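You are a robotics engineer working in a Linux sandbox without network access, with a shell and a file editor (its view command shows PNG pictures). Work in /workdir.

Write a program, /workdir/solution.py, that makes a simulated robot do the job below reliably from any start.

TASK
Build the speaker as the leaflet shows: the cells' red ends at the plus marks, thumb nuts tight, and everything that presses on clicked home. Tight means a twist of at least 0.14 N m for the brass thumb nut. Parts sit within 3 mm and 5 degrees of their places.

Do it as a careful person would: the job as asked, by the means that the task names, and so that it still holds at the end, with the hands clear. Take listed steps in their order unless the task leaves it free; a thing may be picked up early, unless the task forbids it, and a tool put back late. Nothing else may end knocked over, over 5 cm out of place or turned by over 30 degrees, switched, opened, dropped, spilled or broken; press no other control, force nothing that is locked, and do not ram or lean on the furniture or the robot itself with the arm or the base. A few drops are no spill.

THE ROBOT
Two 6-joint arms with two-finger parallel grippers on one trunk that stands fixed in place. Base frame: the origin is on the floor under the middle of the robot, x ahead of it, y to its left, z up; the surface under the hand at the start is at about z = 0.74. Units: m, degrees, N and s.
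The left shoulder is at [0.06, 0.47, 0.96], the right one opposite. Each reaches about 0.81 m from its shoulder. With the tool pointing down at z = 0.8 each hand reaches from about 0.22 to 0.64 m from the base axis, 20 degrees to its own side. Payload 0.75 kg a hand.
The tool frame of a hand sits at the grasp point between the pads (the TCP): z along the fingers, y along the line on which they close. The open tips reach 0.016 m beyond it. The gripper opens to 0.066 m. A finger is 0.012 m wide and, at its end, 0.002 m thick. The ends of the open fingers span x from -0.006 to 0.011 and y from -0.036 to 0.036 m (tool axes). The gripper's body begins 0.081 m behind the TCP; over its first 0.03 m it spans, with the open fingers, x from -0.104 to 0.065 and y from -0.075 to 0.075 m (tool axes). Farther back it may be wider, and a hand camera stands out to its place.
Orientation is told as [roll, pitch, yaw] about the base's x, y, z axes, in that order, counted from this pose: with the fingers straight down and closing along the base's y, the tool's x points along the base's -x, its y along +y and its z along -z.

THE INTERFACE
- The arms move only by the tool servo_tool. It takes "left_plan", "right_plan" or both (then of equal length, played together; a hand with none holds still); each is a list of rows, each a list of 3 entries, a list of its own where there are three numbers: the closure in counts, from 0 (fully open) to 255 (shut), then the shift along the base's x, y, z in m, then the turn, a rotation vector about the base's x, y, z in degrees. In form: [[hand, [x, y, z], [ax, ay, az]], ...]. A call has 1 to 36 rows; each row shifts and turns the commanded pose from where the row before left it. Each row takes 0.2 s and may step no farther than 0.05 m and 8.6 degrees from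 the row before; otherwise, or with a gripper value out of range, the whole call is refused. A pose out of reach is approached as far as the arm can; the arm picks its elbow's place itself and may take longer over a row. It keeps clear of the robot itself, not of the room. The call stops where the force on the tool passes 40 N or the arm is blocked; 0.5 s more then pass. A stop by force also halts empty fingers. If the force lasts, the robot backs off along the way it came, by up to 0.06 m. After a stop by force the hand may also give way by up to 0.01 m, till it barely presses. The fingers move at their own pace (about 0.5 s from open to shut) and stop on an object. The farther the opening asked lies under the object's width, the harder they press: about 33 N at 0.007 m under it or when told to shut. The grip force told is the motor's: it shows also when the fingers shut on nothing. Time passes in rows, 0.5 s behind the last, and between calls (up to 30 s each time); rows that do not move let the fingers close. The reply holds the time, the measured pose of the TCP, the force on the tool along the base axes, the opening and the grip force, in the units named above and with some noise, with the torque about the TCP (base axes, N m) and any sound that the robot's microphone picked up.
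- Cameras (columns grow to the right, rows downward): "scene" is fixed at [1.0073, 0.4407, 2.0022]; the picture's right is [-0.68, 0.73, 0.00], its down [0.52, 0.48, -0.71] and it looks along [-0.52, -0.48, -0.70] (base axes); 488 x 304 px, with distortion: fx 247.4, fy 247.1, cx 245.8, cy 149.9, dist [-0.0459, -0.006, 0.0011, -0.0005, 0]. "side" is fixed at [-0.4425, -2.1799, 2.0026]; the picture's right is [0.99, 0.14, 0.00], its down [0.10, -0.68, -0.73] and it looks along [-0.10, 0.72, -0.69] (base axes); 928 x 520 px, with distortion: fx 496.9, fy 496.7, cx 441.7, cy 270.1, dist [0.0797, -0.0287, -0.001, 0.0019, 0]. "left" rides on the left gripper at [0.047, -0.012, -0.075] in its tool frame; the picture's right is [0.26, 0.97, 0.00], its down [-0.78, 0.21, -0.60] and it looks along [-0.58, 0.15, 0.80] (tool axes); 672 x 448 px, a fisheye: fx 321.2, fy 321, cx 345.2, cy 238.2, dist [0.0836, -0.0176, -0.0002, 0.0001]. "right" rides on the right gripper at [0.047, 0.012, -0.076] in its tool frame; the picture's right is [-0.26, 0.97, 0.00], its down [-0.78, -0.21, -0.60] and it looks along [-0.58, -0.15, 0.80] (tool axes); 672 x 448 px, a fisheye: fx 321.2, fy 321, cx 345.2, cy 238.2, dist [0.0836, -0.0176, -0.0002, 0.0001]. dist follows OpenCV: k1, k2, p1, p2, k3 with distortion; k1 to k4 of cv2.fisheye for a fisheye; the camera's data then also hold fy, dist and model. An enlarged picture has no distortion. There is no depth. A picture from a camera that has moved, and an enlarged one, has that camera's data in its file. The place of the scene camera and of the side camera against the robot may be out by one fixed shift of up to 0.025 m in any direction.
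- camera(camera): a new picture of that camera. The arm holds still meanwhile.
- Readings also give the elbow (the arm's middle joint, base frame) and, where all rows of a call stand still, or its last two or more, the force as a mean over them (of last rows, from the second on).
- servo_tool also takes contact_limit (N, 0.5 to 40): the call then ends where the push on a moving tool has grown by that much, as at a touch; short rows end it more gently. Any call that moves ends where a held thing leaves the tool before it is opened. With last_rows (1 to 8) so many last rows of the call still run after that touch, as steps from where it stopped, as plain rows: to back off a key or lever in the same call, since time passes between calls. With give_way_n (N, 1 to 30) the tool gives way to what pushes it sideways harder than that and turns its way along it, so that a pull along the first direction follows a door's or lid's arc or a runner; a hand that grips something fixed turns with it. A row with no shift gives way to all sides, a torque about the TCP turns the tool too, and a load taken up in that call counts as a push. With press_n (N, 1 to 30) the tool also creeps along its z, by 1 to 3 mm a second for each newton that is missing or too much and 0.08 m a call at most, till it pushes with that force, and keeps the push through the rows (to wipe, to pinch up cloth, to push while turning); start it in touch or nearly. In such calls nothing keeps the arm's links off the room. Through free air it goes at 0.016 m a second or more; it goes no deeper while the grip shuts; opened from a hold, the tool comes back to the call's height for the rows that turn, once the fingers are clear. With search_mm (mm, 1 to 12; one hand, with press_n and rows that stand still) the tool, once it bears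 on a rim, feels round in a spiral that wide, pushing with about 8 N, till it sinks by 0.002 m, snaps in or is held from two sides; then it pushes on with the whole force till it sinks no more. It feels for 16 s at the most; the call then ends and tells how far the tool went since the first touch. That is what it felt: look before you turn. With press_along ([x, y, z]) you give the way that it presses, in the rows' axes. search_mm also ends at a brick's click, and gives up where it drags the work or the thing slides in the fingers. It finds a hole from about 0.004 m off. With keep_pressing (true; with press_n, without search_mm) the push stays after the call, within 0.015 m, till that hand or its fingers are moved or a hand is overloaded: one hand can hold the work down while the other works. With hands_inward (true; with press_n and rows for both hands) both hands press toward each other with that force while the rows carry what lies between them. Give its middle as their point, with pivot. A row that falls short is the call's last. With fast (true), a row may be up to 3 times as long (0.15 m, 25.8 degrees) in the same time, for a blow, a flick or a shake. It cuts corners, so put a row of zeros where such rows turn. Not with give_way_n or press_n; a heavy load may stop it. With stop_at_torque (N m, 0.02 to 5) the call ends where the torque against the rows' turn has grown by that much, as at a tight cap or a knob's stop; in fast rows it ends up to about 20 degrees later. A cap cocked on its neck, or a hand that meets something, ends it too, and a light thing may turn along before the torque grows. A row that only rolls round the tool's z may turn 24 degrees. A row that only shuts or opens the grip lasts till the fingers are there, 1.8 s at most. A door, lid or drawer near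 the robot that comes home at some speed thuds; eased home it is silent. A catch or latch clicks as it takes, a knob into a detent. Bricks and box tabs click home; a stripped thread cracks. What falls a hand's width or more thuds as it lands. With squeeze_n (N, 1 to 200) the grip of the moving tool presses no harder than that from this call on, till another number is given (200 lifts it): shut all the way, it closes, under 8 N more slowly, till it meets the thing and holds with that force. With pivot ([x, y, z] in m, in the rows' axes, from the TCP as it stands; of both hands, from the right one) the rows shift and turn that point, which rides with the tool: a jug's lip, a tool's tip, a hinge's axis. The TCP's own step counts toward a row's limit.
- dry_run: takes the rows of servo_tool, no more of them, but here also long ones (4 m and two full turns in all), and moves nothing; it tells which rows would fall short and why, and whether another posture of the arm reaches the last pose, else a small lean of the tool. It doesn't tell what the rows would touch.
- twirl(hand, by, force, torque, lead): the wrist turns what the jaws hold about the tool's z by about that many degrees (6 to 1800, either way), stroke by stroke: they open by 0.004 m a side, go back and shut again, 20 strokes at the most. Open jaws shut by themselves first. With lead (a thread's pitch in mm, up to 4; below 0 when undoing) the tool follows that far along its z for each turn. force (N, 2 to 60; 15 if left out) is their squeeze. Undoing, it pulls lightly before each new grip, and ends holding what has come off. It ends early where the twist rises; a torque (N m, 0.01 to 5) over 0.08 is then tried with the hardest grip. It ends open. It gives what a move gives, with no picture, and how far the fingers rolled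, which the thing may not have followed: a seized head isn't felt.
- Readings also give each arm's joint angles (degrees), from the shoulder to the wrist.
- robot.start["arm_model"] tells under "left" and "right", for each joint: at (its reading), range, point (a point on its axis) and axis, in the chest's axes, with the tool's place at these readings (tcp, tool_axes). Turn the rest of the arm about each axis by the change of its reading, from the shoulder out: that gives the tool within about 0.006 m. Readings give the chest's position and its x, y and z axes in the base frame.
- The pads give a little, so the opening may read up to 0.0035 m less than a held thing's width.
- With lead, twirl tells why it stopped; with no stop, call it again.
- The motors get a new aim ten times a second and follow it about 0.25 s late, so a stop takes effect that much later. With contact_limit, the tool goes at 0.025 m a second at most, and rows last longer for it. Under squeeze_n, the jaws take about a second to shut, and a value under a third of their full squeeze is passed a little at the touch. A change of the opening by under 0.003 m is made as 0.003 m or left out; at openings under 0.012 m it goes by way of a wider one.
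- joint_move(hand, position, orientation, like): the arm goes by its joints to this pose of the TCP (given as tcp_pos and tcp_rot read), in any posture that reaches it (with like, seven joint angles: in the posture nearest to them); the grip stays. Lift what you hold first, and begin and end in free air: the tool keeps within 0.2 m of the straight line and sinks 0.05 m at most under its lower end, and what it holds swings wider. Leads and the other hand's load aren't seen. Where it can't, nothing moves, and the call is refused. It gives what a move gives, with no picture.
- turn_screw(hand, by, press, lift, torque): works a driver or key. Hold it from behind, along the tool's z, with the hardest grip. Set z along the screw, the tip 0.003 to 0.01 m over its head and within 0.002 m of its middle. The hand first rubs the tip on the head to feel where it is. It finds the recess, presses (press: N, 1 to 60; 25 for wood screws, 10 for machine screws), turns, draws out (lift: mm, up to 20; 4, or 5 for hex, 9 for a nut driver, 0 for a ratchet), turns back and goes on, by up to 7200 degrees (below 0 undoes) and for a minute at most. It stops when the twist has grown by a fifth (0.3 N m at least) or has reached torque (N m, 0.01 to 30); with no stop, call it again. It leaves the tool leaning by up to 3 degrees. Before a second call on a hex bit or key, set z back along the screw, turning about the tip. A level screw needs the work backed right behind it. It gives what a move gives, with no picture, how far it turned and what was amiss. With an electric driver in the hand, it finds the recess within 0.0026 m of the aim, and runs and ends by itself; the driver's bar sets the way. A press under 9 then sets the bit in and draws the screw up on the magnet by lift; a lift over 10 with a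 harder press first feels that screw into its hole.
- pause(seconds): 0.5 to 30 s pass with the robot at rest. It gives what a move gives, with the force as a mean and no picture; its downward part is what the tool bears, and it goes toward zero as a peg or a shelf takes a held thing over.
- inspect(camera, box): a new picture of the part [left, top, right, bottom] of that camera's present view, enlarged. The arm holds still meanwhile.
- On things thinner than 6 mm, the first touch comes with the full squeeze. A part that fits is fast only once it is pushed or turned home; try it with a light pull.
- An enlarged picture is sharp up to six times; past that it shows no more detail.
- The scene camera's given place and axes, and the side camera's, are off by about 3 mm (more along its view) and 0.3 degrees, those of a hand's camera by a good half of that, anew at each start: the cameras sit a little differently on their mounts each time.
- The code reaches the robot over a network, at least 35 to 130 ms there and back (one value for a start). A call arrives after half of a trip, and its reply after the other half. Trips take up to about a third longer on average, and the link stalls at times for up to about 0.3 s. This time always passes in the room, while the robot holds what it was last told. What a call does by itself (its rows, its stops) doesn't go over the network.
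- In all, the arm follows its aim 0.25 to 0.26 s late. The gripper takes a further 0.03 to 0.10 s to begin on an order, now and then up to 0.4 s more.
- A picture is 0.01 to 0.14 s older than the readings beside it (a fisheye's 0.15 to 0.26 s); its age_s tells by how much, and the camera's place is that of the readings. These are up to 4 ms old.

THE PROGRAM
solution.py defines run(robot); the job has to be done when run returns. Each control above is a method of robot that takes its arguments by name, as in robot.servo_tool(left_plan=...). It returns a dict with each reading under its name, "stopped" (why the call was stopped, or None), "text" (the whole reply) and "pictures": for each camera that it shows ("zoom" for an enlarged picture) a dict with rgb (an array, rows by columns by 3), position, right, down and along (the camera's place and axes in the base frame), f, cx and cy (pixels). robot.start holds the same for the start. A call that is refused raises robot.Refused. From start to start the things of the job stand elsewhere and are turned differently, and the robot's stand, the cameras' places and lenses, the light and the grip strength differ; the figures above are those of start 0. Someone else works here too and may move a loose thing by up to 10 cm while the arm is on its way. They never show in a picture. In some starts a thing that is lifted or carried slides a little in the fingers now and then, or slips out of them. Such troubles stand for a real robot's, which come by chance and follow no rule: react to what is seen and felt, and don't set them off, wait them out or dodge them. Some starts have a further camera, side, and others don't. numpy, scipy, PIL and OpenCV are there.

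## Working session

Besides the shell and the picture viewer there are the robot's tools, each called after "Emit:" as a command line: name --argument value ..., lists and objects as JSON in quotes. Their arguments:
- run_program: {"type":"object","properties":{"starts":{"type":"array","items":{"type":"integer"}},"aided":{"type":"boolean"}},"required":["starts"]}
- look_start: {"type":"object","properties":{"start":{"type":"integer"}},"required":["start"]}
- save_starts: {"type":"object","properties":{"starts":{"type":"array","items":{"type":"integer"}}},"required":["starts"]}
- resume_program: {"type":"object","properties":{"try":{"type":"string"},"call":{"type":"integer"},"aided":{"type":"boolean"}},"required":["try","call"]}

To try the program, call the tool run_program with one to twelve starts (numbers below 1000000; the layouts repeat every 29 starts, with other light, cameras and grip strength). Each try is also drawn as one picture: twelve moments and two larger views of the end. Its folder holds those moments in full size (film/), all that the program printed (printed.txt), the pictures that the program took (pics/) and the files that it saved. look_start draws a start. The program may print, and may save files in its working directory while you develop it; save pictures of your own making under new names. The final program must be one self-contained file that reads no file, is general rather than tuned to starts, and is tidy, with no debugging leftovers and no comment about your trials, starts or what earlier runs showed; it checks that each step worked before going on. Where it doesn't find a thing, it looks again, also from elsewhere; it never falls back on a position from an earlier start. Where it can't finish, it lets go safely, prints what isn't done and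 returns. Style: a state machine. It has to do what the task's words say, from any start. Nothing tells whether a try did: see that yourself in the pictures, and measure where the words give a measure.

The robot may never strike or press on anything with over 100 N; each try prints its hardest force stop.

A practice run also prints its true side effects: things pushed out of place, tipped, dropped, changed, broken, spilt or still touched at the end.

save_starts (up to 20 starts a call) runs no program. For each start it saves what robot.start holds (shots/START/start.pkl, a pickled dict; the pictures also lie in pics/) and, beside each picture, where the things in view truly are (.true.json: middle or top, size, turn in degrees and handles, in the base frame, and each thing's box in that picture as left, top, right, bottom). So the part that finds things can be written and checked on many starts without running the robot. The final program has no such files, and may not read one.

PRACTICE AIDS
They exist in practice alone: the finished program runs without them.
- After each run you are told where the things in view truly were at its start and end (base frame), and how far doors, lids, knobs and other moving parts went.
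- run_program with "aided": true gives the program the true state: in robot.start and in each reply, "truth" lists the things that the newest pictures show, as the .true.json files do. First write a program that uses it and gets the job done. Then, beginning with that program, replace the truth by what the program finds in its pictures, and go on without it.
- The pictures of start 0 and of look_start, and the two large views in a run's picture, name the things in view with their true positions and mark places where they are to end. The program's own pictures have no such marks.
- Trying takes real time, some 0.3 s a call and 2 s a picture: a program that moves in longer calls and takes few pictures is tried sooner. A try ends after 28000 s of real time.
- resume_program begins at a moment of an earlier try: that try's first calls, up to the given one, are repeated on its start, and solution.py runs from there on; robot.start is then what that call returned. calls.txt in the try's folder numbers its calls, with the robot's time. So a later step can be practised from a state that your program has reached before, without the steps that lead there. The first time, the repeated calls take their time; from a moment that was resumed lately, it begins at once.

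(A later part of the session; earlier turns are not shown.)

```bash
cd /workdir && ls && wc -l src/*.py && cat src/h_job.py
```

```text
__pycache__
build.sh
dev
mont.py
pics
runs
shots
solution.py
src
start0
summ.py
summ.txt
    82 src/a_geom.py
   116 src/b1_shape.py
   210 src/b2_kit.py
   262 src/c_arm.py
   192 src/d_view.py
   161 src/e_eye.py
   188 src/f_plan.py
   204 src/g_bench.py
   574 src/h_job.py
  1989 total


# ---------------------------------------------------------------- the job

MOST_STATES, MOST_TRIES, MOST_TROUBLES = 400, 9, 30
PRESS_FORCES = (5, 9, 13, 17, 21, 25)
PATCH = (0.10, 0.16)
PUSH_FORCES = (12, 18, 23, 27, 30, 33)
MOST_STROKES, WRIST_SWING = 12, 160 * DEG
NUT_TWIST, WRIST_FRICTION = 0.14, 0.05


class Job:
    """The state machine: each state does its work, checks it, and returns the name of the next."""

    def __init__(self, robot):
        self.robot = robot
        self.arms = {side: Arm(robot, side) for side in ("left", "right")}
        self.left, self.right = self.arms.values()
        self.left.partner, self.right.partner = self.right, self.left
        self.eyes = {arm: Eye(arm) for arm in self.arms.values()}
        self.bench = Bench()
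        self.arm = self.left
        self.step = self.item = self.spot = self.target = None
        self.state = "prepare"
        self.troubles = self.drags = 0
        self.doubted = False

    def run(self):
        for _ in range(MOST_STATES):
            if self.state == "finish":
                break
            self.advance()
        self.finish()

    def advance(self):
        try:
            self.state = getattr(self, self.state)()
        except (Trouble, self.robot.Refused) as trouble:
            print(f"{self.state}: {trouble}")
            self.troubles += 1
            self.state = "recover" if self.troubles < MOST_TROUBLES else "finish"

    # ------------------------------------------------------------ helpers

    @property
    def eye(self):
        return self.eyes[self.arm]

    def park(self, arm):
        goal = tool_pose((0.35, 0.93 * arm.shoulder[1], 0.99), 0.0)
        if arm.miss(goal)[0] > 0.03:
            arm.travel(goal)

    def use(self, arm):
        self.park(arm.partner)
        self.arm = arm

    def view_of(self, centre, extent, distance, swing=0.0, lean=0.0):
        """Goes to look at a region from above."""
        self.arm.travel(self.eye.lookout(centre, distance, swing * DEG, lean * DEG))
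        return self.eye.look(around(centre, *extent))

    def view_patch(self, centre, extent=PATCH, distance=0.28, heading=0.0):
        return self.view_of(centre, extent, distance, heading - self.arm.bearing(centre) / DEG)

    def first_sight(self, shape, region, level, turns, wanted=1):
        """Finds things of a shape in a wide region, looking from several places if need be."""
        for offset, swing in (((0, 0), 0), ((-0.08, 0), 30), ((0.08, 0), -30), ((0, 0.1), 0), ((0, -0.1), 0)):
            centre = np.array([*np.add(region, offset), level])
            view = self.view_patch(centre, (0.2, 0.27), 0.38, swing)
            found = [seen for seen in discover(view, shape, centre, (0.17, 0.2), turns) if seen.score > 0.45]
            if found:
                return found
        raise Trouble(f"the {shape.name} is nowhere to be seen")

    def study(self, shape, guess, level, angles=SURVEY_ANGLES):
        """Looks at a level thing from several sides and calibrates the arm by it; gives its pose and the views."""
        name, views = f"{shape.name} {len(self.eye.landmarks)}", []
        for distance, swing, lean in angles:
            view = self.view_of(carry(guess, shape.middle), np.ptp(carry(guess, shape.corners), axis=0)[:2] / 2 + 0.03, distance, swing, lean)
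            centre = np.r_[guess[:2, 3], level]
            turns = yaw_of(guess) + np.arange(-8, 9, 2) * DEG * (shape.round_about is None)
            found = discover(view, shape, centre, (0.04, 0.04), np.unique(turns), 2)
            if found and found[0].score > 0.45:
                self.eye.note(name, found[0], level, shape.round_about is not None)
                views.append((view, found[0].pose))
                guess = self.eye.calibrate()[name]
        if len(views) < 2:
            raise Trouble(f"the {shape.name} does not show clearly")
        return guess, views

    # ------------------------------------------------------------ getting to know the table

    def prepare(self):
        for arm in sorted(self.arms.values(), key=lambda arm: arm.pose[2, 3]):
            self.park(arm)
        for eye in self.eyes.values():
            eye.learn_mount()
        return "survey"

    def survey(self):
        """Calibrates each arm by a big part in its tray and by the shell, which also ties the two together."""
        bench, angles = self.bench, ((0.3, 0, 0), *SURVEY_ANGLES)
        shells, facing = [], 0.0
        for arm, part, region in ((self.left, PANEL, PANEL_REGION), (self.right, GRILLE, GRILLE_REGION)):
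            self.use(arm)
            found = self.first_sight(part.shape, region, part.rest, np.arange(-115, -64, 3) * DEG if part is PANEL else [0.0])
            self.study(part.shape, levelled(found[0].pose), part.rest, angles)
            guess = shells[0] if shells else self.first_sight(SHELL, SHELL_REGION, TABLE_Z, np.arange(0, 180, 3) * DEG)[0].pose
            shell, views = self.study(SHELL, levelled(guess), TABLE_Z, angles)
            shells.append(shell)
            facing += sum(bench.faces_right_way(view, pose) for view, pose in views)
        self.tie_arms(*shells)
        places = {arm: eye.calibrate() for arm, eye in self.eyes.items()}
        (panel, bench.shell), (grille, _) = (list(places[arm].values())[-2:] for arm in (self.left, self.right))
        if facing < 0:
            bench.shell = bench.shell @ frame(about_z(np.pi))
        bench.enter(Item(PANEL, panel, 1.0))
        bench.trays["left"] = frame(about_z(yaw_of(panel) + np.pi / 2), (*panel[:2, 3], TABLE_Z)) @ shift(x=-0.095)
        bench.trays["right"] = shift(*grille[:2, 3], TABLE_Z)
        self.place_right_tray()
        return "take_stock"

    def tie_arms(self, left_shell, right_shell):
        """Turns each arm about its shoulder till both see the shell in one place."""
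        columns = [np.r_[1.0, np.cross(UP, shell[:3, 3] - arm.shoulder)[:2]] * sign
                   for arm, shell, sign in ((self.left, left_shell, 1), (self.right, right_shell, -1))]
        weights = 1 / np.array([0.4 * DEG, 2 * MM, 2 * MM])
        turns = np.linalg.lstsq(np.r_[np.transpose(columns) * weights[:, None], np.eye(2) / (2 * DEG)],
                                np.r_[gap(right_shell, left_shell)[2:5] * weights, 0, 0], rcond=None)[0]
        for arm, angle in zip((self.left, self.right), turns):
            arm.errors[0] += angle * arm.axes[0, 2]

    def place_right_tray(self):
        """The right tray lies under the two grilles."""
        self.use(self.right)
        centre = self.bench.trays["right"][:3, 3]
        view = self.view_patch(centre, (0.11, 0.2), 0.3)
        self.bench.take_in(view, centre, (0.1, 0.19), (GRILLE, DRIVER))
        grilles = sorted((item.pose[:2, 3] for item in self.bench.stock if item.part is GRILLE), key=lambda place: place[1])
        if len(grilles) == 2:
            across = grilles[1] - grilles[0]
            yaw = np.clip(np.arctan2(-across[0], across[1]), -12 * DEG, 12 * DEG)
            self.bench.trays["right"] = frame(about_z(yaw), (*np.mean(grilles, axis=0), TABLE_Z)) @ shift(x=-0.02)

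    def take_stock(self):
        """Looks over the trays and between them for the loose parts, and for the table's edge."""
        bench = self.bench
        for side in ("right", "left"):
            self.use(self.arms[side])
            parts = [part for part in bench.wanted(side) if part is not PANEL]
            views = [(self.view_patch(centre), centre) for owner, centre in bench.patches()[0] if owner == side]
            for view, centre in views:
                bench.take_in(view, centre, PATCH, parts)
            for view, centre in views:
                bench.take_in(view, centre, PATCH, [part for part in parts if part.topples and part is not NUT and bench.lacking(part) > 0], True)
        near = np.array([bench.trays["left"][0, 3] - 0.21, bench.trays["left"][1, 3] - 0.25, TABLE_Z])
        bench.find_table_edge(self.view_of(near, (0.09, 0.17), 0.3))
        return "shift_shell"

    def search(self):
        """Looks over the table again for the part that is next: where it last was, then outward from its tray,
        and each time from another side."""
        bench, part = self.bench, self.step.part
        near, far = bench.patches()
        home = bench.trays[part.home][:3, 3]
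        last = [(self.arm.side, self.item.middle)] if self.item and self.item.part is part else []
        near.sort(key=lambda patch: np.linalg.norm(patch[1] - home))
        far.sort(key=lambda patch: np.linalg.norm(patch[1] - home))
        for k, (side, centre) in enumerate(last + near[:4] + far[:5] + near[4:] + far[5:]):
            self.use(self.arms[side])
            centre = np.r_[centre[:2], TRAY_Z]
            extra = 0.1 * (part is PANEL) + 0.03 * (k < len(last))
            extent = np.maximum(PATCH, 0.13 * (k < len(last)))
            view = self.view_patch(centre, np.add(PATCH, extra), 0.28 + extra, (0, 25, -25)[self.step.tries % 3])
            over_speaker = flat_distance(SHELL, bench.shell[None], centre[None, None])[0] < 0.08
            for rise in (0.0, (PANEL_TOP - 4) * MM)[:1 + (bench.closed and over_speaker)]:
                for lying in (False, True)[:1 + part.topples]:
                    if not any(item.part is part and item.score > SURE for item in bench.stock):
                        bench.take_in(view, centre, extent, [part], lying, rise)
            if any(item.part is part and item.score > (SURE if k < 4 else 0.0) for item in bench.stock):
                break
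        return "choose"

    def find_speaker(self):
        """Finds the shell again, also if it has been moved."""
        bench = self.bench
        centre = carry(bench.shell, SHELL.middle)
        for extent, distance, swing in ((0.025, 0.27, 0), (0.11, 0.36, 20), (0.11, 0.36, -30)):
            view = self.view_of(centre, np.ptp(carry(bench.shell, SHELL.corners), axis=0)[:2] / 2 + extent, distance, swing)
            seen = bench.sight_speaker(view, 5)
            if seen.score < FOUND:
                seat = shift(z=PANEL_SEAT * MM * bench.closed)
                turns = yaw_of(bench.shell) + np.arange(-45, 46, 3) * DEG
                found = discover(view, PANEL.shape if bench.closed else SHELL, (bench.shell @ seat)[:3, 3], (0.12, 0.12), turns)
                if found and found[0].score > seen.score:
                    seen = found[0]
                    seen.pose = seen.pose @ inverse(seat)
            if seen.score > 0.45:
                bench.shell = frame(about_z(yaw_of(seen.pose)), (*seen.pose[:2, 3], TABLE_Z))
                return seen.pose
        raise Trouble("the shell does not show clearly")

    def shift_shell(self):
        """Slides the shell by its wall to where both hands reach it well."""
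        bench = self.bench
        goal = bench.best_place(self.left, self.right)
        now, best = shell_trouble(np.array([bench.shell, goal]), self.left, self.right, bench.table_edge)
        plan = now > max(best + 0.008, 0) and self.drags < 7 and plan_drag(
            [self.left, self.right], bench.shell, goal, bench.obstacles(), bench.table_edge)
        if not plan:
            return "settle_in"
        self.drags += 1
        arm, grip, poses = plan
        self.use(arm)
        arm.set_opening(0.02)
        arm.travel(arm.within_reach(shift(z=HOVER + 0.02) @ bench.shell @ grip))
        seen = bench.sight_speaker(self.eye.look(around(carry(bench.shell, grip[:3, 3]), 0.09, 0.09)), 5)
        if seen.score > 0.45 and np.abs(gap(seen.pose, bench.shell)[3:]).max() < 0.015:
            self.hover_over(seen.pose @ grip, 0.024)
            self.close_on(seen.pose @ grip, 2.8 * MM)
            height = (arm.pose @ inverse(grip))[2, 3] - TABLE_Z
            free = arm.move(*(shift(z=height) @ poses[1:] @ grip), pace=0.015, rests=3)
            bench.shell = frame(about_z(yaw_of(arm.pose @ inverse(grip))), (*(arm.pose @ inverse(grip))[:2, 3], TABLE_Z))
            arm.require(free, arm.pose, np.inf)
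            self.let_go(0.02)
        self.find_speaker()
        return "shift_shell"

    def settle_in(self):
        """Calibrates both arms once more, from close by, where the work is done."""
        shells = {}
        for arm in (self.right, self.left):
            self.use(arm)
            shells[arm] = self.study(SHELL, self.bench.shell, TABLE_Z, CLOSE_ANGLES)[0]
        self.tie_arms(shells[self.left], shells[self.right])
        self.eyes[self.right].calibrate()
        self.bench.shell = list(self.eye.calibrate().values())[-1]
        return "choose"

    # ------------------------------------------------------------ handling

    def hover_over(self, tool, depth):
        arm, above = self.arm, shift(z=depth) @ tool
        arm.require(arm.move(above, pace=0.015), above, 0.012)
        arm.settle(above, 0.8 * MM)

    def close_on(self, tool, width):
        """Goes down round a thing from just above it, and shuts the fingers on it."""
        arm = self.arm
        left = arm.glide(tool, 0.006)
        if left > 3.5 * MM:
            raise Trouble("the fingers came down on something")
        if arm.lift > TOUCH_FORCE or left > 1 * MM:
            arm.bear_down(0)
        else:
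            arm.settle(tool, 1.0 * MM, 2)
        self.shut_on(width)

    def shut_on(self, width):
        self.arm.set_opening(0)
        if not -4.5 * MM < self.arm.opening - width < 2 * MM:
            raise Trouble("the fingers did not shut on the part")

    def let_go(self, width, part=None):
        """Opens the fingers and lifts them, to where the camera has the part in view."""
        arm = self.arm
        arm.set_opening(width)
        arm.load = None
        above = self.peek_pose(part, arm.pose, HOVER) if part else arm.within_reach(shift(z=HOVER) @ arm.pose)
        arm.require(arm.move(shift(z=0.022) @ arm.pose, above, pace=0.015, rests=3 * bool(part)), above, np.inf)

    def choose(self):
        """Takes the leaflet's next step, and plans which hand does it and how."""
        bench = self.bench
        self.step = step = next((step for step in bench.steps if not step.done), None)
        if step is None or step.tries >= MOST_TRIES:
            return "finish"
        step.tries += 1
        items = [item for item in bench.stock if item.part is step.part]
        if not items:
            return "search"
        items = [item for item in items if item.score > SURE] or items
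        cost, grip, arm, self.spot, self.item = plan_handling(bench, [self.left, self.right], items, bench.shell @ step.seat)
        if cost > HOPELESS:
            for item in items:
                bench.strike(item)
            raise Trouble(f"no hand can take the {step.part.name} to its place")
< truncated 50 characters > self.item.pose, grip, bench.loose(self.item) + bench.built(), jaw_width(step.part))[1]
        arm.grip = grip
        self.use(arm)
        return "pick"

    def pick(self):
        """Comes closer to the part look by look, the last from just above it, and takes it."""
        arm, item, part = self.arm, self.item, self.item.part
        arm.set_opening(jaw_width(part))
        depth = carry(item.pose, part.shape.corners)[:, 2].max() - carry(item.pose @ arm.grip, FINGER_POINTS)[:, 2].min() + 4 * MM
        across, close = 5, False
        for _ in range(4):
            before = item.pose
            if close:
                self.hover_over(item.pose @ arm.grip, depth)
            else:
                arm.travel(self.peek_pose(part, item.pose @ arm.grip, max(HOVER, depth + 0.015)))
            view = self.eye.look(carry(item.pose, part.shape.corners + np.sign(part.shape.corners - part.shape.middle) * 0.015))
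            seen = pinpoint(view, item.shape, item.pose, item.spread(across), self.bench.loose(item))
            if part.topples and across > 2 and seen.score < 0.8:
                rivals = [rival for lying in (False, True) for rival in spot_parts(view, part, item.floor, part.shape.size[:2], self.bench.built(), lying)]
                rival = max(rivals, key=lambda rival: rival.score - 0.05 * rival.lying, default=item)
                if rival is not item and rival.score > seen.score + 0.05 and rival.pose[:3, 2] @ item.pose[:3, 2] < 0.9:
                    item.pose, item.score = rival.pose, rival.score
                    return "choose"
            if seen.score < (0.3 if close else 0.45):
                self.bench.strike(item)
                return "search"
            moved = np.linalg.norm(carry(before, part.spot) - carry(seen.pose, part.spot))
            if close and moved < 3 * MM:
                break
            item.pose, across, close = seen.pose, 2, moved < 5 * MM or across == 2
        tool = item.pose @ arm.grip
        self.close_on(tool, part.width)
        self.bench.stock.remove(item)
        arm.heard.clear()
        arm.grip = inverse(item.pose) @ arm.pose
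        arm.grip, arm.load = arm.grip @ shift(y=carry(inverse(arm.grip), part.spot)[1]), part
        above = arm.within_reach(shift(z=HOVER) @ tool)
        arm.require(arm.move(shift(z=0.015) @ tool, above, pace=0.012, rests=0), above, np.inf)
        return "place" if self.spot is None else "set_down"

    def peek_pose(self, part, tool, height, aside=None):
        """Above a tool pose, and a little aside so that the camera sees past the fingers and the part."""
        if aside is None:
            aside = -unit(tool[:3, 0] * (1, 1, 0)) * min(part.shape.size[:2].min() / 2, 0.045)
        for share in (1.0, 0.8, 0.5, 0.0):
            pose = shift(*(aside * share + UP * height)) @ tool
            if self.arm.strain(pose) < 0.9:
                break
        return self.arm.within_reach(pose)

    def holds(self, part):
        return self.arm.closure == 255 and -4.5 * MM < self.arm.opening - part.width < 2.5 * MM

    def look_past_part(self, points):
        """A view of these points and of the held part, by which it corrects the grip."""
        arm, part = self.arm, self.step.part
        if not self.holds(part):
            raise Trouble(f"the {part.name} has left the fingers")
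        corners = carry(arm.pose @ inverse(arm.grip), np.clip(part.shape.corners, part.spot - 0.09, part.spot + 0.09))
        view = self.eye.look(np.r_[corners, points])
        view.covers.pop()
        spread = np.array([1.0 * DEG, 3 * DEG, 0.7 * DEG, 2 * MM, 0.4 * MM, 1.5 * MM])
        seen = pinpoint(view, part.shape, arm.pose @ inverse(arm.grip), spread, pivot=arm.pose @ shift(z=0.012))
        if seen.score > 0.35:
            arm.grip = inverse(seen.pose) @ arm.pose
        view.covers.append((part.shape, arm.pose @ inverse(arm.grip)))
        return view

    def set_down(self):
        """Leaves the part where the other hand reaches it."""
        arm, bench, part = self.arm, self.bench, self.step.part
        target = best_spin(arm, part, self.spot, arm.grip, bench.loose() + bench.built(), part.width + 0.006)[1]
        arm.travel(self.peek_pose(part, target @ arm.grip, HOVER))
        seen = bench.sight_speaker(self.look_past_part(around(target[:3, 3], 0.055, 0.055)), 4, target[:3, 3])
        if seen.score > 0.45 and target[2, 3] > TRAY_Z:
            target = seen.pose @ inverse(bench.shell) @ target
        above = shift(z=0.012) @ target @ arm.grip
        arm.require(arm.move(above, pace=0.015), above, 0.012)
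        arm.settle(above, 1.5 * MM)
        arm.glide(shift(z=-4 * MM) @ target @ arm.grip)
        arm.bear_down(0)
        self.item.pose = frame(target[:3, :3], (*(arm.pose @ inverse(arm.grip))[:2, 3], self.spot[2, 3]))
        self.let_go(jaw_width(part))
        bench.stock.append(self.item)
        return "choose"

    def place(self):
        """Brings the part over its seat by what the camera shows of both."""
        arm, bench, step, part = self.arm, self.bench, self.step, self.step.part
        seat = inverse(bench.shell) @ best_spin(arm, part, bench.shell @ step.seat, arm.grip, bench.built(), part.width + 0.006)[1]
        half = 0.05 + min(part.shape.size[1] / 2, 0.03)
        for k, across in enumerate((4, 1.0)[:1 if part is PANEL else 2]):
            tool, spot = bench.shell @ seat @ arm.grip, carry(bench.shell @ seat, part.spot * (1, 1, 0))
            aside = bench.shell[:3, 0] * 0.085 if part is PANEL else None
            arm.travel(shift(z=part.entry + 0.01) @ tool if k else self.peek_pose(part, tool, part.entry + 0.028, aside))
            view = self.look_past_part(around(spot, half, half))
            seen = bench.sight_speaker(view, across, spot)
            if seen.score > 0.55 and seen.shown > (0.3 if k else 0.2):
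                bench.shell = seen.pose
            elif not k and not self.doubted:
                self.doubted = True
                raise Trouble(f"the seat of the {part.name} does not show clearly")
            if step.peg and not k:
                foot = bench.shell @ shift(*seat[:2, 3], PANEL_TOP * MM)
                others = [thing for thing in bench.built()[1:] if np.linalg.norm((thing[1] - foot)[:2, 3]) > 5 * MM]
                peg = pinpoint(view, step.peg, foot, leeway(0.2, 0.1, 0.8, 0.3), others, good=0.0)
                if peg.score > 0.5:
                    seat[:2, 3] = (inverse(bench.shell) @ peg.pose)[:2, 3]
        self.target, self.doubted = bench.shell @ seat, False
        return "insert"

    def insert(self):
        """Lowers the part; where it comes down on a rim, lifts it and tries a little to the side."""
        arm, part = self.arm, self.step.part
        for offset in np.r_[np.zeros((1, 3)), ring_points(1.5 * MM, 0, 6)[[0, 3, 1, 4, 2, 5]]]:
            tool = shift(*offset) @ self.target @ arm.grip
            above = shift(z=part.entry + 3.5 * MM) @ tool
            arm.require(arm.move(above, pace=0.015), above, 0.012)
            arm.settle(above, 0.5 * MM, 8)
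            say('   above', gap(arm.pose, above) / np.repeat([DEG, MM], 3))
            arm.glide(shift(z=-4 * MM) @ tool, 0.003)
            say('   left %.1f' % (self.height_left() / MM), 'miss', gap(arm.pose @ inverse(arm.grip), self.target) / np.repeat([DEG, MM], 3))
            if "snap" in arm.heard or self.height_left() < part.entry - 2.5 * MM or not self.holds(part):
                return "press"
        raise Trouble(f"the {part.name} does not go in")

    def height_left(self):
        """How far the held part still stands above its seat."""
        return (self.arm.pose @ inverse(self.arm.grip) - self.target)[2, 3]

    def press_till_click(self, forces):
        arm = self.arm
        for force in forces:
            if "snap" in arm.heard or (arm.load and not self.holds(arm.load)) or not arm.bear_down(force):
                break
            say('   left %.1f' % (self.height_left() / MM))
        arm.bear_down(0)

    def press(self):
        part = self.step.part
        self.press_till_click(PRESS_FORCES if part.clicks else PRESS_FORCES[:1])
        self.let_go(min(part.width + 0.009, OPEN_WIDTH), part)
        return "check"

    def sight_seated(self, across):
        """Looks at the step's seat; gives the sighting of the part there, and how far it lies off the seat."""
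        bench, step, part = self.bench, self.step, self.step.part
        seat = bench.shell @ step.seat
        centre = carry(seat, part.shape.middle)
        view = self.eye.look(around(centre, *np.ptp(carry(seat, part.shape.corners), axis=0) / 2 + (0.035, 0.035, 0)))
        view.covers.append((part.shape, seat))
        speaker = bench.sight_speaker(view, across, centre)
        if speaker.score > 0.5:
            bench.shell = speaker.pose
        view.covers.pop()
        seat = bench.shell @ step.seat
        seen = pinpoint(view, part.shape, seat, leeway(3, 2, 2, 4), bench.built())
        say('   off seat', gap(seen.pose, seat) / np.repeat([DEG, MM], 3))
        return seen, gap(seen.pose, seat)

    def check(self):
        """Makes sure that the part sits in its place and is fast; takes it again if it lies askew."""
        bench, step, part = self.bench, self.step, self.step.part
        step.fast |= part.clicks and "snap" in self.arm.heard
        for swing in (None, 0, 40, -40)[part is PANEL:]:
            if swing is not None:
                centre = carry(bench.shell @ step.seat, part.shape.middle)
                self.arm.travel(self.eye.lookout(centre, 0.27 if part is PANEL else 0.18, swing * DEG))
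            seen, off = self.sight_seated(3)
            if seen.score > 0.45 or step.fast:
                break
        centred = np.hypot(*off[3:5]) < 2.5 * MM and np.linalg.norm(off[:3]) < (2.5 if part is PANEL else 6) * DEG
        if step.fast or (seen.score > 0.45 and centred and part in (BOARD, PANEL, DRIVER) and off[5] < 2.2 * MM):
            step.done = True
            return "choose"
        self.item.pose, self.target = seen.pose, seen.pose
        if seen.score <= 0.45:
            self.find_speaker()
            return "search"
        if centred and (part.clicks or part is NUT):
            return "screw" if part is NUT else "push"
        bench.stock.append(self.item)
        return "choose"

    def push(self):
        """Presses a part that has not clicked once more, with the fingertips on its top."""
        arm, step, part = self.arm, self.step, self.step.part
        step.tries += 1
        if step.tries > MOST_TRIES:
            return "finish"
        top = carry(self.target, (*part.spot[:2], part.top))
        tool = grip_pose(top, heading_of(arm.pose), np.arccos(min(-arm.pose[2, 2], 1.0)))
        arm.set_opening(part.width - 6 * MM)
        above = shift(z=8 * MM) @ tool
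        arm.require(arm.move(above, pace=0.015), above, 0.012)
        arm.settle(above, 0.8 * MM)
        arm.glide(shift(z=-4 * MM) @ tool, 0.003)
        self.press_till_click(PUSH_FORCES)
        arm.move(shift(z=8 * MM) @ arm.pose, rests=0)
        self.let_go(jaw_width(part), part)
        return "check"

    def screw(self):
        """Turns the nut down, stroke by stroke, till it feels tight."""
        arm, step = self.arm, self.step
        step.tries += 1
        if step.tries > MOST_TRIES:
            return "finish"
        arm.find_roll_axis()
        for stroke in range(MOST_STROKES):
            arm.set_opening(jaw_width(NUT))
            arm.require(arm.roll(arm.twist - WRIST_SWING, rests=2), arm.pose, np.inf)
            seen, off = self.sight_seated(3)
            if seen.score < 0.4:
                raise Trouble("the thumb nut does not show on its stud")
            tool = grip_pose(carry(seen.pose, NUT.spot + (0, 0, 1 * MM)), heading_of(arm.pose), 0.0, 0.7 * MM)
            astray = (arm.pose - tool)[:3, 3]
            say('   astray', astray / MM)
            if np.hypot(*astray[:2]) > 1.6 * MM or not -1.3 * MM < astray[2] < 2.2 * MM:
                self.hover_over(tool, 4 * MM if stroke else 13 * MM)
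                self.close_on(tool, NUT.width)
            else:
                self.shut_on(NUT.width)
            if not arm.roll(arm.twist + WRIST_SWING, (23 if off[5] > 1.5 * MM else 12) * DEG, stop_at_torque=0.12):
                step.fast = off[5] < 2.2 * MM and self.feels_tight()
                break
        self.let_go(jaw_width(NUT), NUT)
        return "check"

    def feels_tight(self):
        """Twists on a little at a time; tells whether the nut bore well more than the twist asked for."""
        arm, torques = self.arm, [0.0, 0.0]
        for _ in range(7):
            if arm.twist < -170 * DEG or not self.holds(NUT) or torques[-2] > 1.4 * NUT_TWIST:
                break
            arm.roll(2.5 * DEG, rests=3)
            torques = sorted([*torques, arm.torque - WRIST_FRICTION])
        say('   torques', np.array(torques))
        return torques[-2] > 1.15 * NUT_TWIST

    # ------------------------------------------------------------ when things go wrong, and the end

    def recover(self):
        """Gets the hand clear, finds the speaker again and goes on from there."""
        arm, bench = self.arm, self.bench
        lost = arm.load and not self.holds(arm.load)
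        if lost:
            self.item.pose, arm.load = arm.pose @ inverse(arm.grip), None
        if not arm.load:
            arm.set_opening(min(max(arm.opening + 0.006 * (arm.closure == 255), 0.012), OPEN_WIDTH))
        arm.move(arm.within_reach(shift(z=np.clip(TRAVEL_Z - arm.pose[2, 3], 0, HOVER)) @ arm.pose), pace=0.015)
        if bench.table_edge is None:
            return "take_stock" if bench.trays else "survey"
        if lost:
            return "check" if np.linalg.norm((self.item.pose - bench.shell @ self.step.seat)[:2, 3]) < 0.03 else "search"
        self.find_speaker()
        if self.step is None:
            return "shift_shell"
        if not arm.load:
            return "choose"
        self.step.tries += 1
        return "finish" if self.step.tries > MOST_TRIES else "place" if self.spot is None else "set_down"

    def finish(self):
        """Puts down what a hand still holds, takes the hands away, and tells how far the job got."""
        arm = self.arm
        try:
            if arm.load and self.holds(arm.load):
                tool = self.item.pose @ arm.grip
                arm.travel(arm.within_reach(shift(z=0.02) @ tool))
                arm.glide(tool)
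                arm.bear_down(0)
                self.let_go(jaw_width(arm.load))
            for arm in (arm, arm.partner):
                self.park(arm)
        except (Trouble, self.robot.Refused) as trouble:
            print(f"finish: {trouble}")
        missing = [step.part.name for step in self.bench.steps if not step.done]
        print("Not done: " + ", ".join(missing) if missing else "The speaker is built.")


def run(robot):
    Job(robot).run()
```

```bash
cd /workdir && cat src/g_bench.py
```

```text
# ---------------------------------------------------------------- the bench

PANEL_REGION, GRILLE_REGION, SHELL_REGION = (0.555, 0.275), (0.485, -0.345), (0.49, -0.02)
SURVEY_ANGLES = ((0.25, 45, 0), (0.22, -45, 12))
CLOSE_ANGLES = ((0.28, 0, 0), (0.15, 35, 0), (0.15, -35, 0))
FOUND, SURE = 0.55, 0.68


class Item:
    """A loose part where it was last seen."""

    def __init__(self, part, pose, score):
        self.part, self.pose, self.score = part, pose, score

    @property
    def lying(self):
        return self.part.topples and self.pose[2, 2] < 0.7

    @property
    def shape(self):
        return self.part.side_shape if self.lying else self.part.shape

    @property
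    def middle(self):
        return carry(self.pose, self.shape.middle)

    @property
    def floor(self):
        """The point under its middle on which it rests."""
        return np.r_[self.middle[:2], self.pose[2, 3] - (self.part.side_pose[2, 3] if self.lying else self.part.rest - TRAY_Z)]

    def spread(self, across):
        """How far it may lie from where it is believed to be."""
        return leeway(*((7, 5) if self.part is BOARD else (2, 7) if self.lying else (1.2, 4)), across, 5 if self.part is BOARD else 3)


def spot_parts(view, part, floor, extent, others, lying):
    """All parts of a kind that stand, or lie on their sides, round about a point of a level floor."""
    place = shift(*floor) @ (part.side_pose if lying else shift(z=part.rest - TRAY_Z))
    sought, found = Item(part, place, 0.0), []
    shape = sought.shape
    turns = np.arange(0, 1 if part.round and not lying else 360, 4 if part is PANEL else 7 + 5 * lying) * DEG
    pitch = np.clip(shape.size.max() / 12, 1.5 * MM, 4 * MM)
    for start in view.seek(shape, place, extent, turns, pitch, 7 if part is NUT or lying else 4, others):
        prior = covariance(shape, start, sought.spread(4))
        seen = view.fit(shape, start, prior, 2 * pitch, others)
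        for tilt in np.array([(10, 0), (-10, 0), (0, 10), (0, -10)]) * DEG if part is BOARD and not found else ():
            if 0.2 < seen.score < 0.75:
                other = view.fit(shape, start, prior, 2 * pitch, others, nudge(start, np.r_[tilt, 0, 0, 0, 0]))
                seen = max(seen, other, key=lambda sighting: sighting.score)
        if seen.score > FOUND and seen.shown > 0.45:
            found.append(Item(part, seen.pose, seen.score))
    return found


class Bench:
    """What is known of the table: the shell, what is built into it, the trays and the loose parts."""

    def __init__(self):
        self.steps = leaflet()
        self.shell = None
        self.stock, self.gone, self.trays = [], [], {}
        self.table_edge = None

    @property
    def closed(self):
        return any(step.done for step in self.steps if step.part is PANEL)

    def built(self):
        return [(SHELL, self.shell)] + [(step.part.shape, self.shell @ step.seat) for step in self.steps if step.done]

    def loose(self, but=None):
        return [(item.part.shape, item.pose) for item in self.stock if item is not but]

    def lacking(self, part):
        """How many parts of a kind are still needed and not yet clearly seen."""
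        return (sum(step.part is part and not step.done for step in self.steps)
                - sum(item.part is part and item.score > SURE for item in self.stock))

    def wanted(self, side):
        return list(dict.fromkeys(step.part for step in self.steps if not step.done and step.part.home == side))

    def obstacles(self):
        """Points round all that stands on the table but the shell."""
        return np.vstack([footprint(TRAY, tray, 30) for tray in self.trays.values()]
                         + [footprint(shape, pose) for shape, pose in self.loose()])

    def enter(self, item):
        """Adds a loose part, unless a better sighting claims its place or enough of its kind are known."""
        def clash(other):
            if item.part is other.part:
                return np.linalg.norm((item.middle - other.middle)[:2]) < 0.8 * item.shape.size[:2].min()
            big, small = sorted((item, other), key=lambda entry: -entry.shape.size[0])
            place = frame(None, big.middle) if big.lying else big.pose
            return flat_distance(big.shape, place[None], small.middle[None, None])[0] < (-0.005 if big.part is BOARD else 0)

        rivals = [other for other in self.stock if clash(other)]
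        if all(other.score * other.shape.size[0] ** 0.2 < item.score * item.shape.size[0] ** 0.2 for other in rivals):
            self.stock = [other for other in self.stock if other not in rivals] + [item]
        kind = sorted((other for other in self.stock if other.part is item.part), key=lambda other: -other.score)
        needed = sum(step.part is item.part and not step.done for step in self.steps)
        self.stock = [other for other in self.stock if other not in kind[needed:]]

    def strike(self, item):
        """Forgets a part that was not where it seemed to be, and trusts that place less from now on."""
        self.stock = [other for other in self.stock if other is not item]
        self.gone.append(item)

    def take_in(self, view, centre, extent, parts, lying=False, rise=0.0):
        """Enters the parts of these kinds that show in a patch of the view, at the trays' height or above it."""
        for part in parts:
            for item in spot_parts(view, part, (*centre[:2], TRAY_Z - 2 * MM * lying + rise), extent, self.built(), lying):
                doubts = sum(other.part is part and np.linalg.norm(other.middle - item.middle) < 0.015 for other in self.gone)
                doubts += np.linalg.norm(item.middle - self.trays[part.home][:3, 3]) > 0.31
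                item.score *= 0.8 ** (doubts + 0.4 * lying)
                self.enter(item)

    def patches(self):
        """The middles of the patches of table where loose parts may lie, and the arm that sees each best."""
        left, right = self.trays["left"], self.trays["right"]
        middle = (left[:3, 3] + right[:3, 3]) / 2
        near = [("left", carry(left, (-0.06, 0, 0))), ("left", middle + (-0.08, 0.03, 0)), ("left", middle + (0.08, 0.03, 0)),
                ("right", carry(right, (-0.07, 0, 0))), ("right", carry(right, (0.07, 0, 0))),
                ("right", middle + (-0.08, -0.1, 0)), ("right", middle + (0.08, -0.1, 0))]
        far = [(side, carry(self.trays[side], (x, y * sign, 0))) for side, sign in (("left", 1), ("right", -1))
               for x, y in ((0.1, 0), (-0.1, 0.17), (0.08, 0.17), (-0.17, 0), (0.22, 0))]
        return near, far

    def sight_speaker(self, view, across, near=None):
        """Fits the shell, or the panel once that is on; gives the sighting as one of the shell."""
        seat = shift(z=PANEL_SEAT * MM * self.closed)
        shape = PANEL.shape if self.closed else SHELL
        others = [thing for thing in self.built()[1:] if thing[0] is not shape]
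        pivot = None if near is None else frame(None, near)
        seen = pinpoint(view, shape, self.shell @ seat, leeway(0.6, 0.4 + across / 5, across, 3), others, pivot)
        seen.pose = seen.pose @ inverse(seat)
        return seen

    def faces_right_way(self, view, pose):
        """The shell looks alike when turned round but for two pins: above 0 if they are where this pose has them."""
        spread = leeway(0.1, 0.1, 0.3, 0.3)
        scores = [view.fit(PINS, guess, spread, 0.5 * MM).agreement for guess in (pose, pose @ frame(about_z(np.pi)))]
        return scores[0] - scores[1]

    def find_table_edge(self, view):
        """The table's near edge: the first line across the view, nearer than the trays, where its colour ends."""
        limit = min(footprint(TRAY, tray)[:, 0].min() for tray in self.trays.values()) - 0.012
        middle = (self.trays["left"][1, 3] + self.trays["right"][1, 3]) / 2
        xs = limit - np.arange(0, 0.12, 0.001)
        grid = np.stack(np.meshgrid(xs, middle + np.arange(-0.1, 0.2, 0.004), [TABLE_Z], indexing="ij"), -1)[:, :, 0]
        seen = view.shows(grid.reshape(-1, 3), self.built()).reshape(grid.shape[:2])
        colours = view.sample(view.image, view.project(grid))
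        both = seen[5:] & seen[:-5]
        changed = np.linalg.norm(colours[5:] - colours[:-5], axis=2) > 0.12 * np.linalg.norm(colours[:-5], axis=2)
        lines = np.flatnonzero((changed & both).sum(1) > np.maximum(0.75 * both.sum(1), 15))
        self.table_edge = xs[lines[0] + 5] if len(lines) else limit

    def best_place(self, left, right):
        """Where on the free table the shell is easiest to work on."""
        middle = (self.trays["left"][1, 3] + self.trays["right"][1, 3]) / 2
        grid = np.meshgrid(max(self.table_edge, 0.22) + np.arange(0.058, 0.16, 0.006), middle + np.arange(-0.08, 0.081, 0.006),
                           np.arange(-120, -59, 5) * DEG)
        poses = flat_poses(*np.array(grid).reshape(3, -1))
        room = flat_distance(SHELL, poses, self.obstacles())
        cost = shell_trouble(poses, left, right, self.table_edge) + 10 * np.maximum(0.008 - room, 0)
        return poses[np.argmin(cost + 0.01 * np.abs(poses[:, 0, 0]))]

    def free_floor(self, part, ys, yaws):
        """Free places on the table and in the trays, and how much room there is round each."""
        spots = flat_poses(*np.array(np.meshgrid(self.table_edge + np.arange(0.04, 0.4, 0.02), ys, yaws)).reshape(3, -1))
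        room = flat_distance(part.shape, spots, np.vstack([self.obstacles(), footprint(SHELL, self.shell, 27)]))
        inside = [(np.abs(carry(inverse(pose), spots[:, :3, 3])[:, :2]) < shape.size[:2] / 2).all(1)
                  for shape, pose in [(SHELL, self.shell)] + [(TRAY, tray) for tray in self.trays.values()]]
        spots[inside[1] | inside[2], 2, 3] = TRAY_Z
        free = (room > 0.018) & ~inside[0] & (spots[:, 0, 3] > self.table_edge + part.shape.size[0] / 2 + 0.02)
        return spots[free], room[free]

    def resting_spots(self, part):
        """Free places, on the panel or the table, where a part can be stood to be taken anew."""
        spots = []
        if self.closed and part.shape.size[0] < 0.054:
            spots = [self.shell @ shift(x * MM, y * MM, PANEL_TOP * MM) for x in (-85, -42, 0, 42, 85) for y in (-41, 41)]
            taken = np.vstack([footprint(shape, pose) for shape, pose in self.built()[4:] + self.loose()] + [np.zeros(3)])
            spots = [spot for spot in spots if flat_distance(part.shape, spot[None], taken)[0] > 3 * MM]
        floor = self.free_floor(part, np.arange(-0.16, 0.161, 0.04), np.arange(0, 1 if part.round else 360, 90) * DEG)[0]
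        spots += sorted(floor, key=lambda spot: spot[0, 3] + abs(spot[1, 3]))[:8 if part.round else 24]
        if part.round:
            spots += self.roomy_spots(part)
        return [spot @ shift(z=-part.shape.corners[:, 2].min()) for spot in spots]

    def roomy_spots(self, part):
        """A few of the freest places in and near the part's tray."""
        home, chosen = self.trays[part.home][:3, 3] - (0.06, 0, 0), []
        spots, room = self.free_floor(part, home[1] + np.arange(-0.1, 0.101, 0.025), [0.0])
        for spot in spots[np.argsort(0.15 * np.linalg.norm(spots[:, :3, 3] - home, axis=1) - np.minimum(room, 0.05))]:
            if all(np.linalg.norm((spot - other)[:2, 3]) > 0.055 for other in chosen):
                chosen.append(spot)
        return chosen[:4]

    def lying_spots(self, part):
        """Places where a toppled part can be laid down again, pointing any way."""
        return [spot @ frame(about_z(yaw * DEG)) @ shift(part.waist) @ part.side_pose for spot in self.roomy_spots(part) for yaw in range(0, 360, 30)]
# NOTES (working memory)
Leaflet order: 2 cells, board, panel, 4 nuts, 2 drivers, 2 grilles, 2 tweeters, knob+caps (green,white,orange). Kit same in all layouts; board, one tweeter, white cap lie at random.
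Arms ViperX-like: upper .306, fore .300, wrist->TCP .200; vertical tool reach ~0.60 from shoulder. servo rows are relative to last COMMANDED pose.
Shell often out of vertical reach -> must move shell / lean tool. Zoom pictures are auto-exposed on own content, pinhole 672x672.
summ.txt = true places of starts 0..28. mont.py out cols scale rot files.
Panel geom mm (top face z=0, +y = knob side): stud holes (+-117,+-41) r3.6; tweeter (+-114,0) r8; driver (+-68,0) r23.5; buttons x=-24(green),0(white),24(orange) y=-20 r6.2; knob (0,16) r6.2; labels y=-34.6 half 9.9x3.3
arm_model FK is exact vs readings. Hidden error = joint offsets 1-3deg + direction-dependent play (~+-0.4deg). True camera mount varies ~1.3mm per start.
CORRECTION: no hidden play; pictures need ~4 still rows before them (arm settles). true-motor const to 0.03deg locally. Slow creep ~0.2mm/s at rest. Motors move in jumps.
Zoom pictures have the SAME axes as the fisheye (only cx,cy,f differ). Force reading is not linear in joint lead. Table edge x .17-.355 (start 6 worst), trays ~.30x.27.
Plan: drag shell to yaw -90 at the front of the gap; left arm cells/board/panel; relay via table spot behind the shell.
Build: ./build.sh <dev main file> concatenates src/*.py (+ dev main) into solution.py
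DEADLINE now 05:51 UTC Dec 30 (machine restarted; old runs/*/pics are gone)
!!! An endless loop in solution.py blocks run_program for 28000 s (lost 23 h that way). NO while True; always build with dev/guard.py watchdog. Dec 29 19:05 restarted work.
```

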